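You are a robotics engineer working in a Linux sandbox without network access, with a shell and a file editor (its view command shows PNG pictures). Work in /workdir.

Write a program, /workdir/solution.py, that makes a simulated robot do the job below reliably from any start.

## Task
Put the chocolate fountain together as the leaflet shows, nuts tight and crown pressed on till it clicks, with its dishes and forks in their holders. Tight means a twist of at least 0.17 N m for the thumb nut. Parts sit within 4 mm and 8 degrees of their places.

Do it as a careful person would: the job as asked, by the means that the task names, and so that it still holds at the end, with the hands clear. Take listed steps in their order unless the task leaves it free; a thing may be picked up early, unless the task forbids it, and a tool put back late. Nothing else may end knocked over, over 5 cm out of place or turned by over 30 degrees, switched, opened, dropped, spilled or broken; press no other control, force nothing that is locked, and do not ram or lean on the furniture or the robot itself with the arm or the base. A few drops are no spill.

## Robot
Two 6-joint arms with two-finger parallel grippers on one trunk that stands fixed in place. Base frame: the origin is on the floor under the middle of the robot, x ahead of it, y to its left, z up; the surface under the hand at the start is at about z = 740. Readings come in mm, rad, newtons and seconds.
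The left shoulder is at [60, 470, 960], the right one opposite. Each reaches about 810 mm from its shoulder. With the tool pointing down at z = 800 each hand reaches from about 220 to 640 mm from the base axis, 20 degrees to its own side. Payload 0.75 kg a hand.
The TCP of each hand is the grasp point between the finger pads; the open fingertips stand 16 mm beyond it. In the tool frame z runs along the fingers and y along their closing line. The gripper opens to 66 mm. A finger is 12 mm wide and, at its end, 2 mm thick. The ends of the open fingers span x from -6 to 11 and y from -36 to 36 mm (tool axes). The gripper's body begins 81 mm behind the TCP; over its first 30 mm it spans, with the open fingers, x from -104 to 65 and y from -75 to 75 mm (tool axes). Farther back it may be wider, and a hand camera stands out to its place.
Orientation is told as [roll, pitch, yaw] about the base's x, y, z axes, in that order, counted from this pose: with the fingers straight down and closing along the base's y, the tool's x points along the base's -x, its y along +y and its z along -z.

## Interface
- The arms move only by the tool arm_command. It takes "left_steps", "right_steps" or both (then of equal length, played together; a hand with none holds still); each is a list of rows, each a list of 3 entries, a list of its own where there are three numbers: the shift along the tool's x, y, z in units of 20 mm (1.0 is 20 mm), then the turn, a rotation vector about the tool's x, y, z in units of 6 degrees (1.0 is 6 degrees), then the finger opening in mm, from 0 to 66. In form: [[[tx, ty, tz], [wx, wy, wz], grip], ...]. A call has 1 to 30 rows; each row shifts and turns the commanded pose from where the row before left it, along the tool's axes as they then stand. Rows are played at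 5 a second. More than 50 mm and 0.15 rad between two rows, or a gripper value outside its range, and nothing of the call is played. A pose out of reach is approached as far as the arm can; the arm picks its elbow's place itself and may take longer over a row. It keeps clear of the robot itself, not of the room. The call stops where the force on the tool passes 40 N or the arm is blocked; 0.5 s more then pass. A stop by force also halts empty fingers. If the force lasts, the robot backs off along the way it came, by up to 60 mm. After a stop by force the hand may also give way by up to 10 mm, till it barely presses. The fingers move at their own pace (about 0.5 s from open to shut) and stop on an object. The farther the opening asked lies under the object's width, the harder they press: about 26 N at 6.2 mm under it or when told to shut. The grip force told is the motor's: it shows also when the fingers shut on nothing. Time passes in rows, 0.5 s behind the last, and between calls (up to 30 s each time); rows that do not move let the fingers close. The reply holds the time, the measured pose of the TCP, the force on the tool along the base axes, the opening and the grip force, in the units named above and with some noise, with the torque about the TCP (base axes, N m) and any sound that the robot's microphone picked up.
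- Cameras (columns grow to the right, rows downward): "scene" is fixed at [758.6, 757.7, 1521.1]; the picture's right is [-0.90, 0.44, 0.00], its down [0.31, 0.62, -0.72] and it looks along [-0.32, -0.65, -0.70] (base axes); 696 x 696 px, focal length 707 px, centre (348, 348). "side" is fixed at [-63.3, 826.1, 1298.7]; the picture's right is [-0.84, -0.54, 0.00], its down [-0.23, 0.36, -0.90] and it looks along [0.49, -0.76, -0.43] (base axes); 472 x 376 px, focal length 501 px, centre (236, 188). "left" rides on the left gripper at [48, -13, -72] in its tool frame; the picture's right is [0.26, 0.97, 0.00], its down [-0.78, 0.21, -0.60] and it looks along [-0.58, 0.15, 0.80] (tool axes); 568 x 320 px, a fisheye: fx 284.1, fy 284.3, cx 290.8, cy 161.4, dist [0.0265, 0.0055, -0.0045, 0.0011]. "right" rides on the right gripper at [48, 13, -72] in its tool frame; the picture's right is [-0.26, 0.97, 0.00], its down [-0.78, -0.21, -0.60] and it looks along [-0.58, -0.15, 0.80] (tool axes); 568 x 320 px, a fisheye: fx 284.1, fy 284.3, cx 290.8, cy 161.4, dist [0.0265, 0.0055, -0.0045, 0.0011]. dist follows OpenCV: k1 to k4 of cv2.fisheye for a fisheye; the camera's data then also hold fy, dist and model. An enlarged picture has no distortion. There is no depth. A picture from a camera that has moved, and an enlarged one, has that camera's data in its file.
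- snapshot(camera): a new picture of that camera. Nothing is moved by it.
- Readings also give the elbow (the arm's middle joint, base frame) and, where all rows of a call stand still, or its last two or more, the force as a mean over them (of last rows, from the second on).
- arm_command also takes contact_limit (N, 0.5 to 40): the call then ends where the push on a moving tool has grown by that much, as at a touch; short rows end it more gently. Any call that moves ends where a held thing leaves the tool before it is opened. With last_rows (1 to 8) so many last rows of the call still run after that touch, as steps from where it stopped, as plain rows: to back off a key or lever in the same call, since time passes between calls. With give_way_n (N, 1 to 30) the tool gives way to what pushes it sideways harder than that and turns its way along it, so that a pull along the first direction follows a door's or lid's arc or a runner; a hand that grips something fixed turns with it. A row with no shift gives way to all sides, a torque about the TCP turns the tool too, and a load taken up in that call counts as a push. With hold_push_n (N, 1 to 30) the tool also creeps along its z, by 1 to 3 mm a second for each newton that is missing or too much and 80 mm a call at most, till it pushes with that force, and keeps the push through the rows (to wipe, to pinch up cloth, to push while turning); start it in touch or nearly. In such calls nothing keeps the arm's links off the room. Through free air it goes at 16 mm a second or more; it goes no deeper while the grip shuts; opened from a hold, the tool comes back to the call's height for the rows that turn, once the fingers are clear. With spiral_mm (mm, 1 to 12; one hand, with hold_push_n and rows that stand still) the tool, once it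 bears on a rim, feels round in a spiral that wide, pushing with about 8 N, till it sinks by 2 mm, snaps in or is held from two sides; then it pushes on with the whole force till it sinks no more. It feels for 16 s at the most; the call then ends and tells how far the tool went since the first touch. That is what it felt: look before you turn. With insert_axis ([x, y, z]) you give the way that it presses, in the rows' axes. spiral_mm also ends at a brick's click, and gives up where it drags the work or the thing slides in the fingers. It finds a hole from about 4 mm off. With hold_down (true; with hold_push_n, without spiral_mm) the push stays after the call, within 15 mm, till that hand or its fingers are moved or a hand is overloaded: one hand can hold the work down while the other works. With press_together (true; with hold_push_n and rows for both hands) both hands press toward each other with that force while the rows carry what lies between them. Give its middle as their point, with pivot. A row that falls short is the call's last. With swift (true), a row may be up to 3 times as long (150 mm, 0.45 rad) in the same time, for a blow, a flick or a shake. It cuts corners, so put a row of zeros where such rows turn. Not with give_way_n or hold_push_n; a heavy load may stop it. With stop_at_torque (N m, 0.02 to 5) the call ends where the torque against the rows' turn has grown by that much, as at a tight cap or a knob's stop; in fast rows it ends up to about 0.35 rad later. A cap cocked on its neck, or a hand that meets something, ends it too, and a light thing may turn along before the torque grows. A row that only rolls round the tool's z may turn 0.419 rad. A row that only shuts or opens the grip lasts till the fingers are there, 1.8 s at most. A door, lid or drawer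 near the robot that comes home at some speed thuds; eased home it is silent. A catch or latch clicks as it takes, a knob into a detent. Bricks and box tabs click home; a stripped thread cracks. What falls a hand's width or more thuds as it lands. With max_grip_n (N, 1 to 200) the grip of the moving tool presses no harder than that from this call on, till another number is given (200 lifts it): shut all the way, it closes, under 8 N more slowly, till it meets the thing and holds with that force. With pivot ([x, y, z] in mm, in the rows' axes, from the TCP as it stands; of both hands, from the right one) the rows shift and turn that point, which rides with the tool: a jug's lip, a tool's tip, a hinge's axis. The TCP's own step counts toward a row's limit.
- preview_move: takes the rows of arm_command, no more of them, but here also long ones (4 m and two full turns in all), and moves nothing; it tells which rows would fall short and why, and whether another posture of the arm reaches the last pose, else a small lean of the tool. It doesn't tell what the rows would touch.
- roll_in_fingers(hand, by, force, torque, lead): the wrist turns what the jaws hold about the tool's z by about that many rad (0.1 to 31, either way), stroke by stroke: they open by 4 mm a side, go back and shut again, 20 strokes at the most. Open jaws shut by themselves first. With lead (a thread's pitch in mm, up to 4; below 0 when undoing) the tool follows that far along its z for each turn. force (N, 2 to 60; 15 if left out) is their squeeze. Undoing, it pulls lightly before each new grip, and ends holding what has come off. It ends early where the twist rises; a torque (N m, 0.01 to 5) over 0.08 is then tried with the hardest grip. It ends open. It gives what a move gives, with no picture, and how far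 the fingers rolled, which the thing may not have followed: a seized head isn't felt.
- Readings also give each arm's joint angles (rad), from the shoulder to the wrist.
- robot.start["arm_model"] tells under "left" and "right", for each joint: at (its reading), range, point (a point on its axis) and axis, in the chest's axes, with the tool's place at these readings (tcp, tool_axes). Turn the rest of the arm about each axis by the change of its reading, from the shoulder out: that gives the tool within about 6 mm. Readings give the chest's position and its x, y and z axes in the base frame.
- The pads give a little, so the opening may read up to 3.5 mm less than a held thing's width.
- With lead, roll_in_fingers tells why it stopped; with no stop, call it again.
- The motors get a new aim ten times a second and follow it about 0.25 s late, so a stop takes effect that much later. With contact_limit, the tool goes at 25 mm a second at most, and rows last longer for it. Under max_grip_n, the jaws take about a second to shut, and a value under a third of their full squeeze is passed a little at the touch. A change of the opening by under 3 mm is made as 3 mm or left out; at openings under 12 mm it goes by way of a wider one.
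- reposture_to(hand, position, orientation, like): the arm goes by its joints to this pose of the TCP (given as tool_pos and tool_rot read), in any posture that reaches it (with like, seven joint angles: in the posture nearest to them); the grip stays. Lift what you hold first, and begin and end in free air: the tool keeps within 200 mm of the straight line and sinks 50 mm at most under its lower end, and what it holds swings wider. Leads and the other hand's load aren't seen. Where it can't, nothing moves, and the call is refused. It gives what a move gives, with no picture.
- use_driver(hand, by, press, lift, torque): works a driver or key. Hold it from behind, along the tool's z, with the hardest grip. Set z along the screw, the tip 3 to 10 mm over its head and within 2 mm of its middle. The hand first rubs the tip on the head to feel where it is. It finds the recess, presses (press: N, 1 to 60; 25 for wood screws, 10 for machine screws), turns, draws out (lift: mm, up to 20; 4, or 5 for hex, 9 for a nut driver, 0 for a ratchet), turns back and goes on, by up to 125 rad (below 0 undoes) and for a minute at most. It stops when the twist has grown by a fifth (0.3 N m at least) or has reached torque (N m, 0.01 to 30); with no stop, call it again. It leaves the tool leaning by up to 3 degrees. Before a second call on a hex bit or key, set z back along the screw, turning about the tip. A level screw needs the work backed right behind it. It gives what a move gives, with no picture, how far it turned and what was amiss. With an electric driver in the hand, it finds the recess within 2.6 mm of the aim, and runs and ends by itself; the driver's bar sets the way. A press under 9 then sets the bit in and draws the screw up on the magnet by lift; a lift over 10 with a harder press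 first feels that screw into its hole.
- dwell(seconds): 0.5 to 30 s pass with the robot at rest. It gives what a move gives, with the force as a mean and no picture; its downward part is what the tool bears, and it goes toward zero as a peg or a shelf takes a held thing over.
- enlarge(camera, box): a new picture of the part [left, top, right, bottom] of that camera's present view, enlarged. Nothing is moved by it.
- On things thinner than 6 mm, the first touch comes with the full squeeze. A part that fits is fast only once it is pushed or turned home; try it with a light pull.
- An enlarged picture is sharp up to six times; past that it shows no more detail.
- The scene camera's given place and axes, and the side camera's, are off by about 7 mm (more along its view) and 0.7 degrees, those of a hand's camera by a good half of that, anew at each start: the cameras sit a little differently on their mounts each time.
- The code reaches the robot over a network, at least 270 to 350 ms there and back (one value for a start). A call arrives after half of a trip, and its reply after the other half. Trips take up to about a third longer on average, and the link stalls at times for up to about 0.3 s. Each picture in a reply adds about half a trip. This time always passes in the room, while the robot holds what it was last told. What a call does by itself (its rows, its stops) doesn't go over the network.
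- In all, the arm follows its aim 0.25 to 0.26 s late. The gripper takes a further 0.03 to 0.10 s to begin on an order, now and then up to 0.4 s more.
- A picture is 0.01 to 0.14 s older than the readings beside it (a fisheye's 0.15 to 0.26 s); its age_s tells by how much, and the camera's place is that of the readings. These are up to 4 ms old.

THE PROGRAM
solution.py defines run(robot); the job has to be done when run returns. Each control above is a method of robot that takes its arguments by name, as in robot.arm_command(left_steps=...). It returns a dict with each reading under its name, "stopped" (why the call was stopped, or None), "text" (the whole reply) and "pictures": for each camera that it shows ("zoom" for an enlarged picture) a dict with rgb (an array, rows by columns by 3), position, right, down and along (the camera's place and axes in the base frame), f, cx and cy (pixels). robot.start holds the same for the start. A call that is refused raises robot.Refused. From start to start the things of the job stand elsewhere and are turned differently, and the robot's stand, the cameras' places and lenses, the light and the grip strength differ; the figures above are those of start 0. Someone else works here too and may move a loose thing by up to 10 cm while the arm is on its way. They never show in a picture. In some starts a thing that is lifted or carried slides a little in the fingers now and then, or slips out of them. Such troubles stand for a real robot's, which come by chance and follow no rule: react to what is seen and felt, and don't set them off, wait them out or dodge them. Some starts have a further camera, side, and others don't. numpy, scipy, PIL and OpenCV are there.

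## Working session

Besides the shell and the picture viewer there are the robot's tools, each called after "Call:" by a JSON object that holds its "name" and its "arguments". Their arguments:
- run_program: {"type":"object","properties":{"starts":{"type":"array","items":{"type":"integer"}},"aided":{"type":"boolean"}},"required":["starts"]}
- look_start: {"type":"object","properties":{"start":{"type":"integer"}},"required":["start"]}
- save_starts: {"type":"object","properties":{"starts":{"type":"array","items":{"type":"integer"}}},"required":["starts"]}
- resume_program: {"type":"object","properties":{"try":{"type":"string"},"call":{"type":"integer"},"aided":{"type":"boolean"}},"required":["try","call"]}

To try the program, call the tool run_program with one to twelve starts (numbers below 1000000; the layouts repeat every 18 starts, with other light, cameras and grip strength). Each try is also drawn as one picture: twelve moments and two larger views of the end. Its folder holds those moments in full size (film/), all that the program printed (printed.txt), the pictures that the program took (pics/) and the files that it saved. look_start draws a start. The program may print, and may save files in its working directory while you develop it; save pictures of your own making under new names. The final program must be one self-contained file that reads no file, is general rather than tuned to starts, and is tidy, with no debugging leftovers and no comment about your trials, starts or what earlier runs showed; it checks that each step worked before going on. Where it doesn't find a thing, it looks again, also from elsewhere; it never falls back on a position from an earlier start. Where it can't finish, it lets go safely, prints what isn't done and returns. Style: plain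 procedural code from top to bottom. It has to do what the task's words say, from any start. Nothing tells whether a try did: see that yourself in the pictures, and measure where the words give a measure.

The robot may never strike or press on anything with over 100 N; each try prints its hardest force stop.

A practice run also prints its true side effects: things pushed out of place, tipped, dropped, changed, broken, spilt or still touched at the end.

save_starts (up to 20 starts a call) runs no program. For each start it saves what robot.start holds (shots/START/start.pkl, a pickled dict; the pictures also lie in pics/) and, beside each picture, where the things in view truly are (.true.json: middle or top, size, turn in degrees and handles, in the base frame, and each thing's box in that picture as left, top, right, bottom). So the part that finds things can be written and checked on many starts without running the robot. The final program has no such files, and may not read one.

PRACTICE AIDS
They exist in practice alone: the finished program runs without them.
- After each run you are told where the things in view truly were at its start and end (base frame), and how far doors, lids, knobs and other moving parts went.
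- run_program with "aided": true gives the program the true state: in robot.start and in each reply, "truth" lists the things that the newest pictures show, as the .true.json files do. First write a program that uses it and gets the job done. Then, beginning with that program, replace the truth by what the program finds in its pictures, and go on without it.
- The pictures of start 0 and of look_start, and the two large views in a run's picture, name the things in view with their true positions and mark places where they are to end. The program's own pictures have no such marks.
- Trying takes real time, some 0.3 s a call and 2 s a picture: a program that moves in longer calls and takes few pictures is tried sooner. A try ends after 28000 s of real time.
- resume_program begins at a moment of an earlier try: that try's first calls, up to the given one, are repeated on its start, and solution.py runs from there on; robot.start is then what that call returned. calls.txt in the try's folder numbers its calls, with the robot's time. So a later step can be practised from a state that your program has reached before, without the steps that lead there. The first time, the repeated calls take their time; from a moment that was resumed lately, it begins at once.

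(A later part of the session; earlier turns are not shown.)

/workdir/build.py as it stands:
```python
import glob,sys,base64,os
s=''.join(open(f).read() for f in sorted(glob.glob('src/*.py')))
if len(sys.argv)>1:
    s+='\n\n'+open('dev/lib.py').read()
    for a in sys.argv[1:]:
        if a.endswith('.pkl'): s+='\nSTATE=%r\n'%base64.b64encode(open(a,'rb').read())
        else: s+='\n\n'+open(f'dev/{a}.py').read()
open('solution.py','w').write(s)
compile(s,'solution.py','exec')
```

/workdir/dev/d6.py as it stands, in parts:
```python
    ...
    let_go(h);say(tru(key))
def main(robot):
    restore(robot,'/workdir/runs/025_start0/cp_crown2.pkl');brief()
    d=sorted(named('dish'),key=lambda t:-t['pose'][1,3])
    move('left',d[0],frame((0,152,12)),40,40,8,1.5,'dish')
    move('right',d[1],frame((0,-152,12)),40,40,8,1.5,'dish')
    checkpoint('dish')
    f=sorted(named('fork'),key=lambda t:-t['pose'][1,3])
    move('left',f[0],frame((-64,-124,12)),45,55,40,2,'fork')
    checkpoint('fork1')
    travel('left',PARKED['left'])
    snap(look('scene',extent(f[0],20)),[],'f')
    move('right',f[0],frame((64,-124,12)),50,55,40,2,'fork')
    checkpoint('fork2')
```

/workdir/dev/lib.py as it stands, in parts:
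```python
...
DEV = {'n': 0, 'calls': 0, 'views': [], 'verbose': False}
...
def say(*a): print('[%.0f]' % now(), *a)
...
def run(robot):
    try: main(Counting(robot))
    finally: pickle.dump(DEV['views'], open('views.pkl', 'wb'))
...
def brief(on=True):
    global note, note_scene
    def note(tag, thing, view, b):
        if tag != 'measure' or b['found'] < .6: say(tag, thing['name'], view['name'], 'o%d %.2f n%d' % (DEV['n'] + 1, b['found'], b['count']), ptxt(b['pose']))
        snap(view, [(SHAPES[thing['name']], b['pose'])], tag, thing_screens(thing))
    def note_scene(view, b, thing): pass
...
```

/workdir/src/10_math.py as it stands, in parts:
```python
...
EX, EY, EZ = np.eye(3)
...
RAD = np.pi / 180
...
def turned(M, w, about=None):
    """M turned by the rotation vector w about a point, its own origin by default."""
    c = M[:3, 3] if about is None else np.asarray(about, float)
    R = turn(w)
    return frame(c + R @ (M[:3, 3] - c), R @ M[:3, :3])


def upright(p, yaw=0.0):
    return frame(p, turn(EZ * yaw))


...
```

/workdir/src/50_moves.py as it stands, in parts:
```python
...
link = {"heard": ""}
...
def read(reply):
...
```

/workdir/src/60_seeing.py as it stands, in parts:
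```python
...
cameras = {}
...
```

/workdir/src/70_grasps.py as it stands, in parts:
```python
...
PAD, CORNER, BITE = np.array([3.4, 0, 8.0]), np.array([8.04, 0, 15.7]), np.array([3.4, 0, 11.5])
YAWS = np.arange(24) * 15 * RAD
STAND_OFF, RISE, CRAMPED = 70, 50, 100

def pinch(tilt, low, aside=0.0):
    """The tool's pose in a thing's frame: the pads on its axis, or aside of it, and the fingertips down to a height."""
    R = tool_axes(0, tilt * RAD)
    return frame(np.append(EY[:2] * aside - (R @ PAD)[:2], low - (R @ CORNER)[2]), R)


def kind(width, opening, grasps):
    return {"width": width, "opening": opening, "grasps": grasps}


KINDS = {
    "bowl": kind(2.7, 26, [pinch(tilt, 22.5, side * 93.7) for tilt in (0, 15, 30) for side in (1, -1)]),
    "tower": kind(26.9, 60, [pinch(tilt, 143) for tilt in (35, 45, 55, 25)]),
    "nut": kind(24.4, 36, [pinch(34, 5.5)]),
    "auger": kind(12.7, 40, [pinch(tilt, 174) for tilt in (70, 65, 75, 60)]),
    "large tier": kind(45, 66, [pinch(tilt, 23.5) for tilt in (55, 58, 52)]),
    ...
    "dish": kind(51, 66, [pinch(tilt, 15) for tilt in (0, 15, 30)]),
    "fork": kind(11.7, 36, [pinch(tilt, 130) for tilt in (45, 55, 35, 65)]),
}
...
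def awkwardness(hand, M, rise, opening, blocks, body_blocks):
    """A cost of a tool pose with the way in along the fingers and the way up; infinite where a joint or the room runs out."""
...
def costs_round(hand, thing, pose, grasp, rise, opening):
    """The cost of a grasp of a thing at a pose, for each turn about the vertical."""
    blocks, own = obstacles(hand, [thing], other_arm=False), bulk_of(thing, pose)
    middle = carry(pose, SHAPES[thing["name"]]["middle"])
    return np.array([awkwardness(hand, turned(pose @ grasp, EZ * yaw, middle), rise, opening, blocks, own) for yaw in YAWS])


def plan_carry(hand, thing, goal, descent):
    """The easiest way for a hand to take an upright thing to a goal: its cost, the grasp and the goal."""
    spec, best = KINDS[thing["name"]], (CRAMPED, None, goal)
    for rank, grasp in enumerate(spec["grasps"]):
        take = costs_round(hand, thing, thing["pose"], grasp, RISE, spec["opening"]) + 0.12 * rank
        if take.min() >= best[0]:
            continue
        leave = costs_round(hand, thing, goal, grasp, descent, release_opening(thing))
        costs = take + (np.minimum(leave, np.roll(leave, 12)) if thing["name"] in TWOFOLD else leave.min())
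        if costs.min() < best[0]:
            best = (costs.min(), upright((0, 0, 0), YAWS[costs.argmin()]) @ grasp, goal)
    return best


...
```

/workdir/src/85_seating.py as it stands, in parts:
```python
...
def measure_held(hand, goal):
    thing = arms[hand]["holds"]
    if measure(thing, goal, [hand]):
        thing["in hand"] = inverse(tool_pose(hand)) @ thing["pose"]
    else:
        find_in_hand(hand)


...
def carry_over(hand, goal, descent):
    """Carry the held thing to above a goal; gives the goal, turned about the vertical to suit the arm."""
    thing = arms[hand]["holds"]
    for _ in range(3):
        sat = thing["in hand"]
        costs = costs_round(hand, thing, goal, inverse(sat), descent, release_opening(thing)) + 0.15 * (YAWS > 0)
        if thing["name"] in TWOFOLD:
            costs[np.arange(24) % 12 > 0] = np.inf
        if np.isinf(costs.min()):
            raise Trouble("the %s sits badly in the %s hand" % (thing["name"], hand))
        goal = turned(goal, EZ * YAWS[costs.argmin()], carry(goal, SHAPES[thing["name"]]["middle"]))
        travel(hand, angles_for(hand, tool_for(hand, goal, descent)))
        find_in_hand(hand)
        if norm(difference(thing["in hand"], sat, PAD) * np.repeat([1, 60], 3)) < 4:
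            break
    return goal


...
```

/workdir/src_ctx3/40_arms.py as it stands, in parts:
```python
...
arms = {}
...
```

```bash
cd /workdir && cat src/88_fastening.py src/90_job.py dev/lib.py dry.py t15.py; ls dev
```

```text
# ---------------------------------------------------------------- nuts and crown

STIFFNESS = np.array([200, 260, 260, 80, 110, 15])
NUT_OPEN, NUT_SHUT, NUT_START = 31, 16, 84


def nut_grip(nut, heading):
    x, y, z = nut["pose"][:3, 3]
    return upright((x, y, 0), heading * RAD) @ pinch(34, max(z + 5, 85))


def stroke_headings(hand, nut):
    """The headings of a clockwise stroke, in the gap between the bowl's rim and the tower and within the arm's reach."""
    headings = [h for h in np.arange(23, -24, -2) - 90 * SIDE[hand] if within_range(angles_for(hand, nut_grip(nut, h))) > 0.08]
    if len(headings) < 10:
        raise Trouble("the %s hand cannot turn its nut" % hand)
    return np.linspace(headings[0], headings[-1], 7)


def stroke(hand, nut, headings, lift):
    """Open, swing back, grip the nut and swing it on; gives how far the wrist's roll then lags behind its aim."""
    arc = [angles_for(hand, shifted(nut_grip(nut, h), EZ * lift)) for h in headings]
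    path = arc[::-1] + arc[:1] + arc
    follow(hand, path, [NUT_OPEN] * (len(arc) + 1) + [NUT_SHUT] * len(arc), free=False, may_stop=True)
    return (arms[hand]["aim"] - arms[hand]["q"])[5]


def tighten(hand, nut):
    """Run a nut down its stud, stroke by stroke, until it is low and the fingers slip on it again and again."""
    headings = stroke_headings(hand, nut)
    travel(hand, angles_for(hand, backed(nut_grip(nut, headings[-1]), STAND_OFF)), NUT_OPEN)
    glide(hand, backed(nut_grip(nut, headings[-1]), 20), 8)
    lags, lift = [], 0.0
    for batch in range(22):
        view = look(hand, extent(nut, 4))
        best = seek(view, nut, nut["pose"], across(2), [1.5, 1.5, 1, 0.3 * RAD, 0.3 * RAD, 1e-4], 1.0)
        note("screw", nut, view, best)
        if best["found"] > 0.5:
            nut["pose"] = frame(best["pose"][:3, 3])
        glide(hand, nut_grip(nut, headings[-1]), 5, free=False)
        for _ in range(6):
            lags.append(stroke(hand, nut, headings, lift))
            off = miss_of(hand, nut_grip(nut, headings[-1]), CORNER)[0]
            lift = np.clip(lift - 0.4 * off[2], -4, 4)
            say('stroke', len(lags), off, 'w', arms[hand]['width'], 'lag %.1f tz %.2f' % (lags[-1] * 1000, tq(hand) @ tool_pose(hand)[:3, 2]), tq(hand), [(x[0][2], x[1]) for x in tru('nut') if x[0][2] > 800], (link['reply']['stopped'] or '')[:80])
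        grip_at(hand, NUT_OPEN)
        slipping = np.array(lags[-6:]) > np.median(lags[:18]) + 0.008
        if nut["pose"][2, 3] < FLANGE_TOP + 2 and slipping.sum() >= 4:
            glide(hand, backed(tool_pose(hand), STAND_OFF), 8)
            return
    raise Trouble("the %s nut does not get tight" % hand)


def press_home(hand, crown):
    """Press on the crown's top with shut fingers, harder and harder, until it clicks."""
    top = carry(crown["pose"], (0, 0, 46))
    out = top - carry(stand_of(hand), SHOULDER[hand])
    R = tool_axes(np.arctan2(out[1], out[0]), 42 * RAD)
    M = frame(top - R @ CORNER, R)
    grip_at(hand, 0)
    travel(hand, angles_for(hand, shifted(M, EZ * 25)))
    glide(hand, shifted(M, EZ * 6), 6)
    settle(hand, shifted(M, EZ * 6), 1, CORNER, 2)
    q = angles_for(hand, M)
    rest = q + lag(hand, q, 0)
    per_newton = -joint_rates(hand, q, carry(links(hand, q)[2], CORNER))[2] / 1000 / STIFFNESS
    for push in (0, 5, 9, 13, 17, 21, 25, 29):
        send(hand, [rest + push * per_newton] * 2)
        say('press', push, carry(tool_pose(hand), CORNER) - top, force(hand))
        if has_clicked():
            break
    send(hand, [rest + push * per_newton * share for share in (0.7, 0.35, 0)])
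    glide(hand, shifted(M, EZ * 30), 8)
    if not has_clicked():
        raise Trouble("the crown does not click")


def has_clicked():
    return "snap" in link["heard"] or "click" in link["heard"]


# ---------------------------------------------------------------- the job

def step(name, on, at, descent, rim, play):
    """A part's place on what carries it; it comes down from descent above, past an edge at rim with some play."""
    return {"name": name, "on": on, "at": at, "descent": descent, "rim": rim, "play": play, "thing": None, "finished": False}


STEPS = [step("bowl", "base", (0, 0, MOTOR_TOP), 35, 22, 0.55), step("tower", "base", (0, 0, MOTOR_TOP + 3), 35, 19, 0.55),
         *[step("nut", "base", (*p, NUT_START), 25, 8, 0.4) for p in STUDS], step("auger", "tower", (0, 0, 2.7), 182, 167, 1.5),
         step("large tier", "tower", (0, 0, 44.2), 158, 36, 1), step("medium tier", "tower", (0, 0, 80.2), 122, 36, 1),
         step("small tier", "tower", (0, 0, 116.2), 86, 33, 1), step("crown", "tower", (0, 0, 160.2), 42, 10, 0.6),
         *[step("dish", "base", (*p, TRAY_TOP), 30, 8, 1.2) for p in RINGS],
         *[step("fork", "base", (*SOCKETS[k], TRAY_TOP), 55, 40, 2) for k in (2, 3, 1, 0)]]


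def goal_of(step):
    return frame(carry(named(step["on"])[0]["pose"], step["at"]))


def candidates_for(step):
    """The things that could go to a step's place: any fork, but else the one that lies farthest to its side."""
    survey()
    free = [t for t in named(step["name"]) if not t.get("done")]
    if not free:
        raise Trouble("the %s is not to be found" % step["name"])
    if step["name"] != "fork":
        free = [max(free, key=lambda t: t["pose"][1, 3] * np.sign(step["at"][1]))]
    if step["name"] in TWOFOLD + ("nut",):
        look_from_above(free[0])
    return free


def put_in_place(step):
    """Fetch a part, by way of a parking spot if no hand can do it at once, and seat it."""
    goal, candidates = goal_of(step), candidates_for(step)
    for _ in range(3):
        plan = plan_direct(candidates, goal, step["descent"])
        direct = plan[0] < CRAMPED
        if not direct:
            plan = plan_relay(candidates, goal, step["descent"])
        if plan[0] >= CRAMPED:
            break
        _, grasp, spot, hand, thing = plan
        say("PLAN", step["name"], hand, "direct" if direct else "relay", "%.1f" % plan[0], thing["pose"][:3, 3], spot[:3, 3])
        if thing["name"] in SLENDER:
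            park(OTHER[hand])
            find_lean(thing)
        take(hand, thing, grasp)
        if direct:
            link["heard"] = ""
            goal = seat(hand, goal, step["descent"], step["rim"], step["play"])
            let_go(hand)
            measure(thing, goal, [hand])
            if not is_seated(thing, goal):
                raise Trouble("the %s has not stayed in its place" % thing["name"])
            thing.update(done=True, landmark=thing["name"] in TWOFOLD)
            step.update(thing=thing, hand=hand)
            return
        set_down(hand, spot)
        candidates = [thing]
    raise Trouble("no hand can bring the %s to its place" % step["name"])


def work_on(step):
    if step["thing"] is None:
        put_in_place(step)
    if step["name"] == "nut":
        hand = "left" if step["at"][1] > 0 else "right"
        tighten(hand, step["thing"])
        park(hand)
        follow_base()
        for name in TWOFOLD:
            measure(named(name)[0], named(name)[0]["pose"])
    if step["name"] == "crown" and not has_clicked():
        press_home(step["hand"], step["thing"])
    step["finished"] = True


def free_hand(hand):
    """After a mishap: put down what a hand still holds, draw it back and park it."""
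    arm = arms[hand]
    thing = arm["holds"]
    if thing is not None and not is_holding(hand):
        arm["holds"] = None
        forget(thing)
    elif thing is not None:
        spots = [frame(thing["taken from"][:3, 3])] if thing["name"] in SLENDER else free_spots(thing)
        costs = [costs_round(hand, thing, spot, inverse(thing["in hand"]), RISE, release_opening(thing)).min() for spot in spots]
        set_down(hand, spots[int(np.argmin(costs))])
    if clearance(hand, arm["q"], riding_points(hand), obstacles(hand)) < 15:
        grip_at(hand, arm["width"] + 7)
        glide(hand, backed(tool_pose(hand), 50), 8)
    park(hand)


def clear_hands():
    for hand in arms:
        for _ in range(3):
            try:
                free_hand(hand)
                break
            except Trouble as trouble:
                print("While clearing the %s hand: %s" % (hand, trouble))


def assemble():
    for step in STEPS:
        for _ in range(6):
            try:
                if not step["finished"]:
                    work_on(step)
                    checkpoint("%02d" % [s is step for s in STEPS].index(True))
                break
            except Trouble as trouble:
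                say("TROUBLE", trouble)
                clear_hands()
        else:
            return


def run(robot):
    try:
        get_bearings(robot)
        checkpoint("cal")
        assemble()
    except Trouble as trouble:
        print("Stopped:", trouble)
    clear_hands()
    undone = [step["name"] for step in STEPS if not step["finished"]]
    print("Not done: " + ", ".join(undone) if undone else "The fountain is complete.")
import pickle, time, os, sys, base64
np.set_printoptions(suppress=True, linewidth=200, precision=2)
DEV = {'n': 0, 'calls': 0, 'views': [], 'verbose': False}
def now(): return link['reply']['time_s']
def say(*a): print('[%.0f]' % now(), *a)
def ptxt(M): return '%s lean %s yaw %.2f' % (M[:3, 3], M[:2, 2] / RAD, yaw_of(M) / RAD)
def draw(im, uvs, col=(0, 255, 0)):
    for p in uvs:
        if abs(p[0]) < 5000 and abs(p[1]) < 5000: cv2.circle(im, (int(round(p[0] * 16)), int(round(p[1] * 16))), 12, col, -1, cv2.LINE_AA, 4)
    return im
def snap(view, parts, tag, screens=()):
    im = (255 * (view['rgb'] / 255) ** 0.75).astype(np.uint8)
    for k, (s, M) in enumerate(parts): draw(im, seen_edges(view, s, M, list(screens) + [p for i, p in enumerate(parts) if i != k])[1])
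    DEV['n'] += 1; os.makedirs('ov', exist_ok=True)
    cv2.imwrite('ov/%03d_%s_%s.jpg' % (DEV['n'], view.get('name'), tag.replace(' ', '_')), im[..., ::-1])
_look = look
def look(name, points=None):
    v = _look(name, points)
    if v is not None:
        v['id'] = len(DEV['views'])
        DEV['views'].append({'id': v['id'], 't': now(), 'name': name, 'png': cv2.imencode('.png', v['rgb'])[1], 'view': {k: x for k, x in v.items() if k not in ('rgb', 'soft')},
                             'things': [(t['name'], t['pose'].copy()) for t in things]})
    return v
_find_camera = find_camera
def find_camera(view, doubt):
    b = _find_camera(view, doubt)
    if b and not DEV['verbose']: pass
    elif b: say('cam', view['name'], 'v%d' % view['id'], 'found %.2f n %d' % (b['found'], b['count']), 'shift', carry(b['pose'], [0, 0, 70]) - [0, 0, 70], turn_of(b['pose'][:3, :3]) / RAD)
    else: say('cam', view['name'], 'v%d' % view['id'], 'FAILED')
    snap(view, fixed_parts(), 'cam', loose_screens())
    return b
class Counting:
    def __init__(s, robot): s.r = robot; s.start = robot.start; s.Refused = robot.Refused
    def __getattr__(s, k):
        f = getattr(s.r, k)
        def g(**kw):
            r = f(**kw); DEV['calls'] += 1
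            odd = [l for l in r['text'].split('\n') if l and not re.match(r'(time_s|left_|right_|chest |(left|right) joints allow|truth|stopped)', l)]
            if odd and k not in ('enlarge', 'snapshot'): print('   TEXT', [l[:160] for l in odd], [x for x in r if not re.match('left|right|chest|time_s|text|stopped|pictures|truth', x)])
            return r
        return g
def checkpoint(tag):
    pickle.dump((arms, things, cameras, DEV['calls'], link['reply']['time_s']), open('cp_%s.pkl' % tag, 'wb')); say('CHECKPOINT', tag, 'call', DEV['calls'])
def restore(robot, path):
    a, t, c, n, _ = pickle.load(open(path, 'rb'))
    arms.update(a); things.extend(t); cameras.update(c); link['robot'] = robot; DEV['calls'] = n
    link['reply'] = {'time_s': _}
NAMES = {'fountain bowl': 'bowl', 'fountain tower': 'tower', 'fountain auger': 'auger', 'large fountain tier': 'large tier', 'medium fountain tier': 'medium tier',
         'small fountain tier': 'small tier', 'sprinkle dish': 'dish', 'dipping fork': 'fork', 'thumb nut': 'nut', 'fountain crown': 'crown'}
def things_from_truth(start):
    import json, glob
    T = {}
    for f in glob.glob('/workdir/shots/%d/pics/*.true.json' % (start % 18)):
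        for x in json.load(open(f))['things']: T[x['name'], tuple(x['centre'])] = x
    B = np.array([x['centre'] for x in T.values() if x['name'] == 'fountain base'][0], float); B[2] = 752
    for x in T.values():
        if x['name'] in NAMES:
            n = NAMES[x['name']]; p = np.array(x['centre']) - B; p[2] = 0
            things.append({'name': n, 'pose': upright(p, (x['yaw'] + 90) * RAD)})
def run(robot):
    try: main(Counting(robot))
    finally: pickle.dump(DEV['views'], open('views.pkl', 'wb'))
def rep(tag, thing, vb):
    view, b = vb
    say(tag, view['name'], 'v%d' % view['id'], 'found %.2f n %d' % (b['found'], b['count']), ptxt(b['pose']), 'sd', np.sqrt(np.diag(b['cov']))[:3], np.sqrt(np.diag(b['cov']))[3:] / RAD)
    snap(view, [(SHAPES[thing['name']], b['pose'])], tag, thing_screens(thing))
def force(h): return np.array(link['reply'][h + '_ft_force'])
def note(tag, thing, view, b): rep(tag + ' ' + thing['name'], thing, (view, b))
def ext(t, cam='scene'):
    v = look(cam, extent(t, 15)); rep('ext', t, (v, fit([(SHAPES[t['name']], np.eye(4))], t['pose'], [v], [3, 3, 3, .05, .05, .05], screens=thing_screens(t))))
def note_scene(view, b, thing):
    c = thing['pose'][:3, 3]
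    say('  scene', view['name'], 'found %.2f n %d' % (b['found'], b['count']), carry(b['pose'], c) - c, 'sd', np.sqrt(np.diag(b['cov']))[:3])
    snap(view, [(s, b['pose'] @ M) for s, M in fixed_parts(thing)], 'scene', loose_screens())
def brief(on=True):
    global note, note_scene
    def note(tag, thing, view, b):
        if tag != 'measure' or b['found'] < .6: say(tag, thing['name'], view['name'], 'o%d %.2f n%d' % (DEV['n'] + 1, b['found'], b['count']), ptxt(b['pose']))
        snap(view, [(SHAPES[thing['name']], b['pose'])], tag, thing_screens(thing))
    def note_scene(view, b, thing): pass
def tq(h): return np.array(link['reply'][h+'_wrist_torque'])
def heading_of(M): return np.arctan2(-M[0,1],M[1,1])
def tru(name):
    return [{k:v for k,v in x.items() if k not in('box','name','size')} for x in link['reply'].get('truth',[]) if name in x['name']]
def tru(name):
    return [(x['centre'], x['yaw'], x['tilt'], x['foot_top_z']) for x in link['reply'].get('truth',[]) if name in x['name']]
def jt(h):
    q=arms[h]['q'];M=links(h,q)[2];J=joint_rates(h,q,M[:3,3]);r=link['reply']
    return J[:3].T@np.array(r[h+'_ft_force'])/1000+J[3:].T@np.array(r[h+'_wrist_torque'])
exec(open('off.py').read())
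def say(*a):
    if a[0] in('PLAN','TROUBLE'): print('  ',*a)
def note(*a):pass
def checkpoint(t):pass
def force(h):return 0
CL={'min':99}
def send(hand,aims,grips=None,may_stop=False,**o):
    a=arms[hand];a['aim']=a['q']=np.array(aims[-1])
    if grips is not None: a['width']=a['grip']=float(np.ravel(grips)[-1])
    if a['holds'] is not None: a['holds']['pose']=tool_pose(hand)@a['holds']['in hand'];a['width']=KINDS[a['holds']['name']]['width']
    CL['rows']=CL.get('rows',0)+len(aims)+4
def lag(*a):return 0
def look_closely(h,t,d):CL['t']=t
def grip_at(h,o,f=200):
    arms[h]['width']=o if o else KINDS[CL['t']['name']]['width'];return arms[h]['width']
def find_in_hand(h):pass
def find_lean(t):pass
def survey():pass
def follow_base():pass
def measure(t,g,h=()):
    if not any(arms[k]['holds'] is t for k in HANDS): t['pose']=g.copy()
    return True
def is_seated(t,g):return True
def look(*a):return None
def grey_patches(*a):return []
def seek(v,t,p,*a,**k):return {'pose':p,'found':1,'count':99}
def best_yaw(v,t,p):return p
def accept(*a):pass
def tighten(hand,nut):
    H=stroke_headings(hand,nut);travel(hand, angles_for(hand, backed(nut_grip(nut, H[-1]), STAND_OFF)), NUT_OPEN);nut['pose'][2,3]=78;print('   strokes',H[[0,-1]])
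def has_clicked():
    CL['c']=not CL.get('c',True);return CL['c']
_ph=press_home
def press_home(h,c):
    global has_clicked
    k=has_clicked;has_clicked=lambda:True
    try:_ph(h,c)
    finally:has_clicked=k
for s in eval(sys.argv[1]):
    layout(s);t0=time.time();CL['rows']=0;print('start',s)
    T=truth(s);B=np.array([x['centre'] for x in T if x['name']=='fountain base'][0],float);B[2]=752
    for x in T:
        if x['name']=='thumb nut' and x['tilt']>10:
            c=np.array(x['centre'])-B;n=min(named('nut'),key=lambda t:norm(t['pose'][:2,3]-c[:2]));R=turn(-EY*x['tilt']*RAD);n['pose']=frame(c-R@[0,0,7],R)
    for t in things:
        if t['name'] in SLENDER: t['pose']=frame(t['pose'][:3,3])
    for st in STEPS: st.update(thing=None,finished=False)
    assemble();clear_hands()
    print(' undone',[st['name'] for st in STEPS if not st['finished']],'%.0fs'%(time.time()-t0),'rows',CL['rows'])
exec(open('off.py').read())
for base,h,filled in (((515,30),'left',[1,2,3]),((515,-20),'right',[1,2,3]),((515,-20),'right',[]),((515,-20),'left',[1,2,3])):
    fake(base)
    for n,p in (('bowl',(0,0,70)),('tower',(0,0,73)),('large tier',(0,0,117)),('medium tier',(0,0,153)),('small tier',(0,0,189)),('crown',(0,0,233)),('dish',(0,152,12)),('dish',(0,-152,12))): things.append({'name':n,'pose':frame(p)})
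    for k in filled: things.append({'name':'fork','pose':frame((*SOCKETS[k],12))})
    B=obstacles(h,other_arm=False);print(base,h,filled)
    for low in (130,144):
      for tilt in (60,65,70,75,80,85):
        o='%d %d'%(low,tilt)
        for hd in range(-50,-86,-5):
            M=upright((145,0,0),hd*SIDE[h]*RAD)@pinch(tilt,low)
            ps=[M,backed(M,35),backed(M,70),shifted(M,EZ*25),shifted(M,EZ*50)];qs=[angles_for(h,p) for p in ps]
            m=np.array([np.minimum(q-JOINT_RANGE[0],JOINT_RANGE[1]-q) for q in qs]).min(0)
            o+=' | %5.2f j%d %5.1f'%(m.min(),m.argmin()+1,min(clearance(h,q,hand_points(h,30),B) for q in qs))
        print(o)
d1.py
d2.py
d3.py
d4.py
d5.py
d6.py
lib.py
```

```bash
cd /workdir && python3 - <<'E'
import re
p='src/70_grasps.py';s=open(p).read()
s=s.replace("YAWS = np.arange(24) * 15 * RAD\n","")
s=s.replace('''def kind(width, opening, grasps):
    return {"width": width, "opening": opening, "grasps": grasps}
''','''def kind(width, opening, grasps, step=15):
    """How wide a thing is where it is gripped, how far to open for it, its grasps, and their turns about the vertical."""
    return {"width": width, "opening": opening, "grasps": grasps, "yaws": np.arange(0, 360, step) * RAD}
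''')
s=s.replace('''kind(11.7, 36, [pinch(tilt, 130) for tilt in (45, 55, 35, 65)]),''','''kind(11.7, 32, [pinch(45, 130), pinch(58, 130), pinch(65, 144), pinch(70, 144)], 5),''')
s=s.replace('''    return np.array([awkwardness(hand, turned(pose @ grasp, EZ * yaw, middle), rise, opening, blocks, own) for yaw in YAWS])''',
'''    poses = [turned(pose @ grasp, EZ * yaw, middle) for yaw in KINDS[thing["name"]]["yaws"]]
    return np.array([awkwardness(hand, M, rise, opening, blocks, own) for M in poses])''')
s=s.replace("np.roll(leave, 12)","np.roll(leave, len(leave) // 2)").replace("upright((0, 0, 0), YAWS[costs.argmin()])",'upright((0, 0, 0), spec["yaws"][costs.argmin()])')
open(p,'w').write(s)
p='src/85_seating.py';s=open(p).read()
s=s.replace('''    thing = arms[hand]["holds"]
    for _ in range(3):
        sat = thing["in hand"]''','''    thing = arms[hand]["holds"]
    yaws = KINDS[thing["name"]]["yaws"]
    for _ in range(3):
        sat = thing["in hand"]''').replace("0.15 * (YAWS > 0)","0.15 * (yaws > 0)").replace("costs[np.arange(24) % 12 > 0] = np.inf","costs[np.abs(np.sin(yaws)) > 0.01] = np.inf").replace("EZ * YAWS[costs.argmin()]","EZ * yaws[costs.argmin()]")
open(p,'w').write(s)
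E
grep -n YAWS src/*.py; cat off.py; (python3 dry.py "[0]" > /tmp/dry0.txt 2>&1 &) ; python3 dry.py "[9]"; sleep 5; cat /tmp/dry0.txt
```

```text
# offline helpers: fake calibrated arms
exec(open('geo0.py').read())
def fake(base=(515,30)):
    for hand in HANDS:
        m=frame([48.4,-13.1*SIDE[hand],-72.5],turn(np.array([-31.14,-23.87,72.47] if hand=='left' else [-25.83,-33.38,100.84])*RAD))
        arms[hand]={"stand":frame((-base[0],-base[1],-752)),"errors":np.zeros(22),"cov":np.diag(ERROR_SPREAD**2),"grip":66.,"holds":None,"mount":m,"q":PARKED[hand],"width":66.,
        "sag": np.array([0, -0.026, -0.012, 0, 0, 0]), "rub": np.array([0.003, 0.021, 0.011, 0.003, 0.003, 0.003])}
    things.clear();things.extend({"name": name, "pose": frame(p), "landmark": True} for name, p in (("base", (0, 0, 0)), ("rack", (145, 0, 0))))
NAMES = {'fountain bowl': 'bowl', 'fountain tower': 'tower', 'fountain auger': 'auger', 'large fountain tier': 'large tier', 'medium fountain tier': 'medium tier',
         'small fountain tier': 'small tier', 'sprinkle dish': 'dish', 'dipping fork': 'fork', 'thumb nut': 'nut', 'fountain crown': 'crown'}
def layout(s):
    T=truth(s);B=np.array([x['centre'] for x in T if x['name']=='fountain base'][0],float);B[2]=752;fake(B[:2])
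    for x in T:
        if x['name'] in NAMES:
            p=np.array(x['centre'])-B;p[2]=0 if p[0]>-214 else -12
            things.append({'name':NAMES[x['name']],'pose':upright(p,(x['yaw']+90)*RAD)})
def load_views(run):
    out=[]
    for d in pickle.load(open(run+'/views.pkl','rb')):
        rgb=cv2.imdecode(d['png'],-1);v=dict(d['view'],rgb=rgb,soft=16*np.sqrt(cv2.GaussianBlur(rgb.astype(np.float32),(0,0),0.9)+12),things=d['things'],t=d['t']);out.append(v)
    return out
def overlay(v,parts,screens=(),gam=.75):
    im=(255*(v['rgb']/255)**gam).astype(np.uint8)
    for k,(s,M) in enumerate(parts): draw(v,seen_edges(v,s,M,list(screens)+[p for i,p in enumerate(parts) if i!=k])[1],im)
    return im
start 9
   PLAN bowl left direct 1.7 [ 96. 372.   0.] [ 0.  0. 70.]
   PLAN tower left direct 1.1 [-137.  266.    0.] [ 0.  0. 73.]
   PLAN nut left direct 4.9 [-171.  378.    0.] [ 0. 56. 84.]
   strokes [ -67. -107.]
   PLAN nut left relay 8.8 [-221.  140.   -0.] [-176.29  120.      7.84]
   PLAN nut right direct 4.7 [-180.  120.    0.] [  0. -56.  84.]
   strokes [113.  67.]
   PLAN auger right direct 3.7 [145. -60.   0.] [ 0.   0.  75.7]
   PLAN large tier right direct 3.3 [  57. -287.    0.] [  0.    0.  117.2]
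   PLAN medium tier right direct 2.9 [  20. -470.    0.] [  0.    0.  153.2]
   PLAN small tier right direct 3.2 [-175. -269.    0.] [  0.    0.  189.2]
   PLAN crown left direct 2.6 [-195.   19.    0.] [  0.    0.  233.2]
   PLAN dish left direct 3.5 [-182.  -56.    0.] [  0. 152.  12.]
   PLAN dish right direct 2.9 [ -70. -334.    0.] [   0. -152.   12.]
   PLAN fork right direct 4.0 [143.  -2.   0.] [  64. -124.   12.]
   PLAN fork left direct 2.2 [143. 178.   0.] [ -64. -124.   12.]
   PLAN fork left direct 1.2 [145. 123.   0.] [-64. 124.  12.]
   PLAN fork left direct 2.3 [143.  58.   0.] [ 64. 124.  12.]
 undone [] 60s rows 2995
```

```bash
cd /workdir && python3 - <<'E'
p='dev/lib.py';s=open(p).read()
s=s.replace('''    pickle.dump((arms, things, cameras, DEV['calls'], link['reply']['time_s']), open('cp_%s.pkl' % tag, 'wb')); say('CHECKPOINT', tag, 'call', DEV['calls'])''',
'''    cams = {k: {a: b for a, b in v.items() if not isinstance(a, tuple) and a != 'soft'} for k, v in cameras.items()}
    pickle.dump((arms, things, cams, DEV['calls'], link['reply']['time_s'], STEPS, link['heard']), open('cp_%s.pkl' % tag, 'wb')); say('CHECKPOINT', tag, 'call', DEV['calls'])''')
s=s.replace('''    a, t, c, n, _ = pickle.load(open(path, 'rb'))
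''','''    a, t, c, n, _, *more = pickle.load(open(path, 'rb'))
    if more:
        for mine, old in zip(STEPS, more[0]): mine.update({k: v for k, v in old.items() if k in ('thing', 'finished', 'hand')})
        link['heard'] = more[1]
''')
s=s.replace("def run(robot):\n    try: main","job = run\ndef run(robot):\n    try: main")
open(p,'w').write(s)
open('dev/full.py','w').write('''brief()
def main(robot):
    job(robot)
''')
E
sleep 20; cat /tmp/dry0.txt
```

```text
(no output)
```

```bash
sleep 15; cat /tmp/dry0.txt; pgrep -af dry.py
```

```text
start 0
   PLAN bowl left direct 1.1 [ 34. 354.   0.] [ 0.  0. 70.]
   PLAN tower left direct 1.1 [-196.  355.    0.] [ 0.  0. 73.]
   PLAN nut left direct 4.6 [-207.  215.    0.] [ 0. 56. 84.]
   strokes [ -67. -113.]
   PLAN nut left relay 10.7 [-218.05  165.     -3.95] [-180.   30.    1.]
   PLAN nut right direct 4.9 [-180.   30.    0.] [  0. -56.  84.]
   strokes [103.  67.]
   PLAN auger right direct 4.9 [145. -60.   0.] [ 0.   0.  75.7]
   PLAN large tier right direct 3.5 [  66. -269.    0.] [  0.    0.  117.2]
   PLAN medium tier right direct 3.3 [  87. -424.    0.] [  0.    0.  153.2]
   PLAN small tier right direct 2.9 [ -90. -257.    0.] [  0.    0.  189.2]
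   PLAN crown left direct 2.6 [-146.  211.    0.] [  0.    0.  233.2]
   PLAN dish left direct 3.0 [-165.  -70.    0.] [  0. 152.  12.]
   PLAN dish right direct 3.1 [-209. -265.    0.] [   0. -152.   12.]
   PLAN fork left relay 2.3 [143. 178.   0.] [ -64. -124.   12.]
   PLAN fork right direct 1.1 [ -64. -124.    9.] [  64. -124.   12.]
   PLAN fork left direct 1.2 [145. 120.   0.] [ -64. -124.   12.]
   PLAN fork left direct 1.6 [143.  58.   0.] [-64. 124.  12.]
   PLAN fork left direct 4.1 [144.  -2.   0.] [ 64. 124.  12.]
 undone [] 106s rows 3294
```

```bash
cd /workdir && python3 build.py full
```

```text
(no output)
```

Call:
{"name": "run_program", "arguments": {"starts": [0], "aided": true}}

```text
start 0: the program ran to its end; ended at 2174 s after 703 calls; force stops 0; side effects: none; picture: runs/027_start0/film.png
truly, at the start (base frame, mm): fountain bowl middle [549.0, 384.0, 770.0], turned 89.0 degrees; fountain tower middle [319.0, 385.0, 837.0], turned -104.0 degrees; fountain auger middle [660.0, -30.0, 845.0], turned -90.0 degrees; large fountain tier middle [581.0, -239.0, 769.0], turned -93.0 degrees; medium fountain tier middle [602.0, -394.0, 769.0], turned -155.0 degrees; small fountain tier middle [425.0, -227.0, 769.0], turned 113.0 degrees; sprinkle dish middle [350.0, -40.0, 770.0], turned -90.0 degrees; sprinkle dish middle [306.0, -235.0, 770.0], turned 94.0 degrees; dipping fork middle [658.0, 208.0, 831.0], turned -90.0 degrees; dipping fork middle [660.0, 150.0, 831.0], turned -90.0 degrees; dipping fork middle [658.0, 88.0, 831.0], turned -90.0 degrees; dipping fork middle [659.0, 28.0, 831.0], turned -90.0 degrees; thumb nut middle [292.0, 195.0, 753.0], turned 79.0 degrees; thumb nut middle [308.0, 245.0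, 759.0], turned -57.0 degrees; fountain crown middle [369.0, 241.0, 775.0], turned -37.0 degrees; fountain base middle [515.0, 30.0, 798.0], turned -90.0 degrees
truly, at the end (base frame, mm): fountain bowl middle [500.0, 40.0, 840.0], turned 98.0 degrees; fountain tower middle [499.0, 38.0, 910.0], turned -83.0 degrees; fountain auger middle [660.0, -30.0, 845.0], turned -90.0 degrees; large fountain tier middle [581.0, -239.0, 769.0], turned -93.0 degrees; medium fountain tier middle [602.0, -394.0, 769.0], turned -155.0 degrees; small fountain tier middle [425.0, -227.0, 769.0], turned 113.0 degrees; sprinkle dish middle [350.0, -40.0, 770.0], turned -90.0 degrees; sprinkle dish middle [306.0, -235.0, 770.0], turned 94.0 degrees; dipping fork middle [658.0, 205.0, 831.0], turned -97.0 degrees; dipping fork middle [660.0, 150.0, 831.0], turned -90.0 degrees; dipping fork middle [658.0, 85.0, 831.0], turned -97.0 degrees; dipping fork middle [658.0, 25.0, 831.0], turned -97.0 degrees; thumb nut middle [540.0, -7.0, 832.0], turned -40.0 degrees; thumb nut middle [493.0, 95.0, 837.0], turned 171.0 degrees; fountain crown middle [369.0, 241.0, 775.0], turned -37.0 degrees
 [-0.11  0.12  0.04] [(832.0, -40.0), (837.0, 171.0)] 
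[2039] screw nut right o142 0.21 n226 [  0.29 -53.29  84.69] lean [-0.74 -0.34] yaw -119.94
[2047] stroke 121 [13.22 12.89  2.88] w 15.6 lag -102.1 tz 0.02 [-0.04  0.08  0.01] [(832.0, -40.0), (837.0, 171.0)] 
[2052] stroke 122 [12.36 13.18  3.78] w 15.6 lag -95.8 tz -0.01 [-0.05  0.    0.  ] [(832.0, -40.0), (837.0, 171.0)] 
[2057] stroke 123 [12.7  14.57  4.39] w 15.6 lag -96.4 tz 0.01 [-0.07  0.11  0.03] [(832.0, -40.0), (837.0, 171.0)] 
[2062] stroke 124 [13.57 13.17  2.59] w 15.6 lag -100.9 tz 0.03 [ 0.    0.05 -0.01] [(832.0, -40.0), (837.0, 171.0)] 
[2067] stroke 125 [11.76 13.45  3.69] w 15.6 lag -106.3 tz -0.00 [-0.05  0.04  0.01] [(832.0, -40.0), (837.0, 171.0)] 
[2071] stroke 126 [12.72 13.14  3.22] w 15.6 lag -117.8 tz 0.01 [-0.02  0.07  0.02] [(832.0, -40.0), (837.0, 171.0)] 
[2072] screw nut right o143 0.22 n227 [  0.34 -53.58  84.54] lean [-0.75 -0.34] yaw -119.94
[2080] stroke 127 [11.47 12.47  0.61] w 15.6 lag -115.7 tz 0.03 [ 0.02  0.01 -0.02] [(832.0, -40.0), (837.0, 171.0)] 
[2085] stroke 128 [12.33 13.77  3.72] w 15.6 lag -114.9 tz 0.03 [ 0.07 -0.08 -0.06] [(832.0, -40.0), (837.0, 171.0)] 
[2090] stroke 129 [12.66 13.87  3.23] w 15.6 lag -110.3 tz 0.04 [ 0.01  0.04 -0.02] [(832.0, -40.0), (837.0, 171.0)] 
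[2095] stroke 130 [13.58 14.3   4.43] w 15.6 lag -111.8 tz 0.00 [-0.06 -0.05 -0.05] [(832.0, -40.0), (837.0, 171.0)] 
[2100] stroke 131 [12.42 13.44  2.42] w 15.6 lag -111.9 tz -0.02 [-0.07  0.07  0.05] [(832.0, -40.0), (837.0, 171.0)] 
[2105] stroke 132 [12.13 13.6   3.22] w 15.6 lag -116.8 tz 0.02 [-0.06  0.12  0.03] [(832.0, -40.0), (837.0, 171.0)] 
[2106] TROUBLE the right nut does not get tight
While clearing the right hand: the right arm did not get to its goal
While clearing the right hand: the right arm did not get to its goal
While clearing the right hand: the right arm did not get to its goal
[2129] TROUBLE the right arm did not get to its goal
While clearing the right hand: the right arm did not get to its goal
[2141] TROUBLE the right arm did not get to its goal
While clearing the right hand: the right arm did not get to its goal
[2154] TROUBLE the right arm did not get to its goal
While clearing the right hand: the right arm did not get to its goal
[2167] TROUBLE the right arm did not get to its goal
While clearing the right hand: the right arm did not get to its goal
Not done: nut, auger, large tier, medium tier, small tier, crown, dish, dish, fork, fork, fork, fork
```

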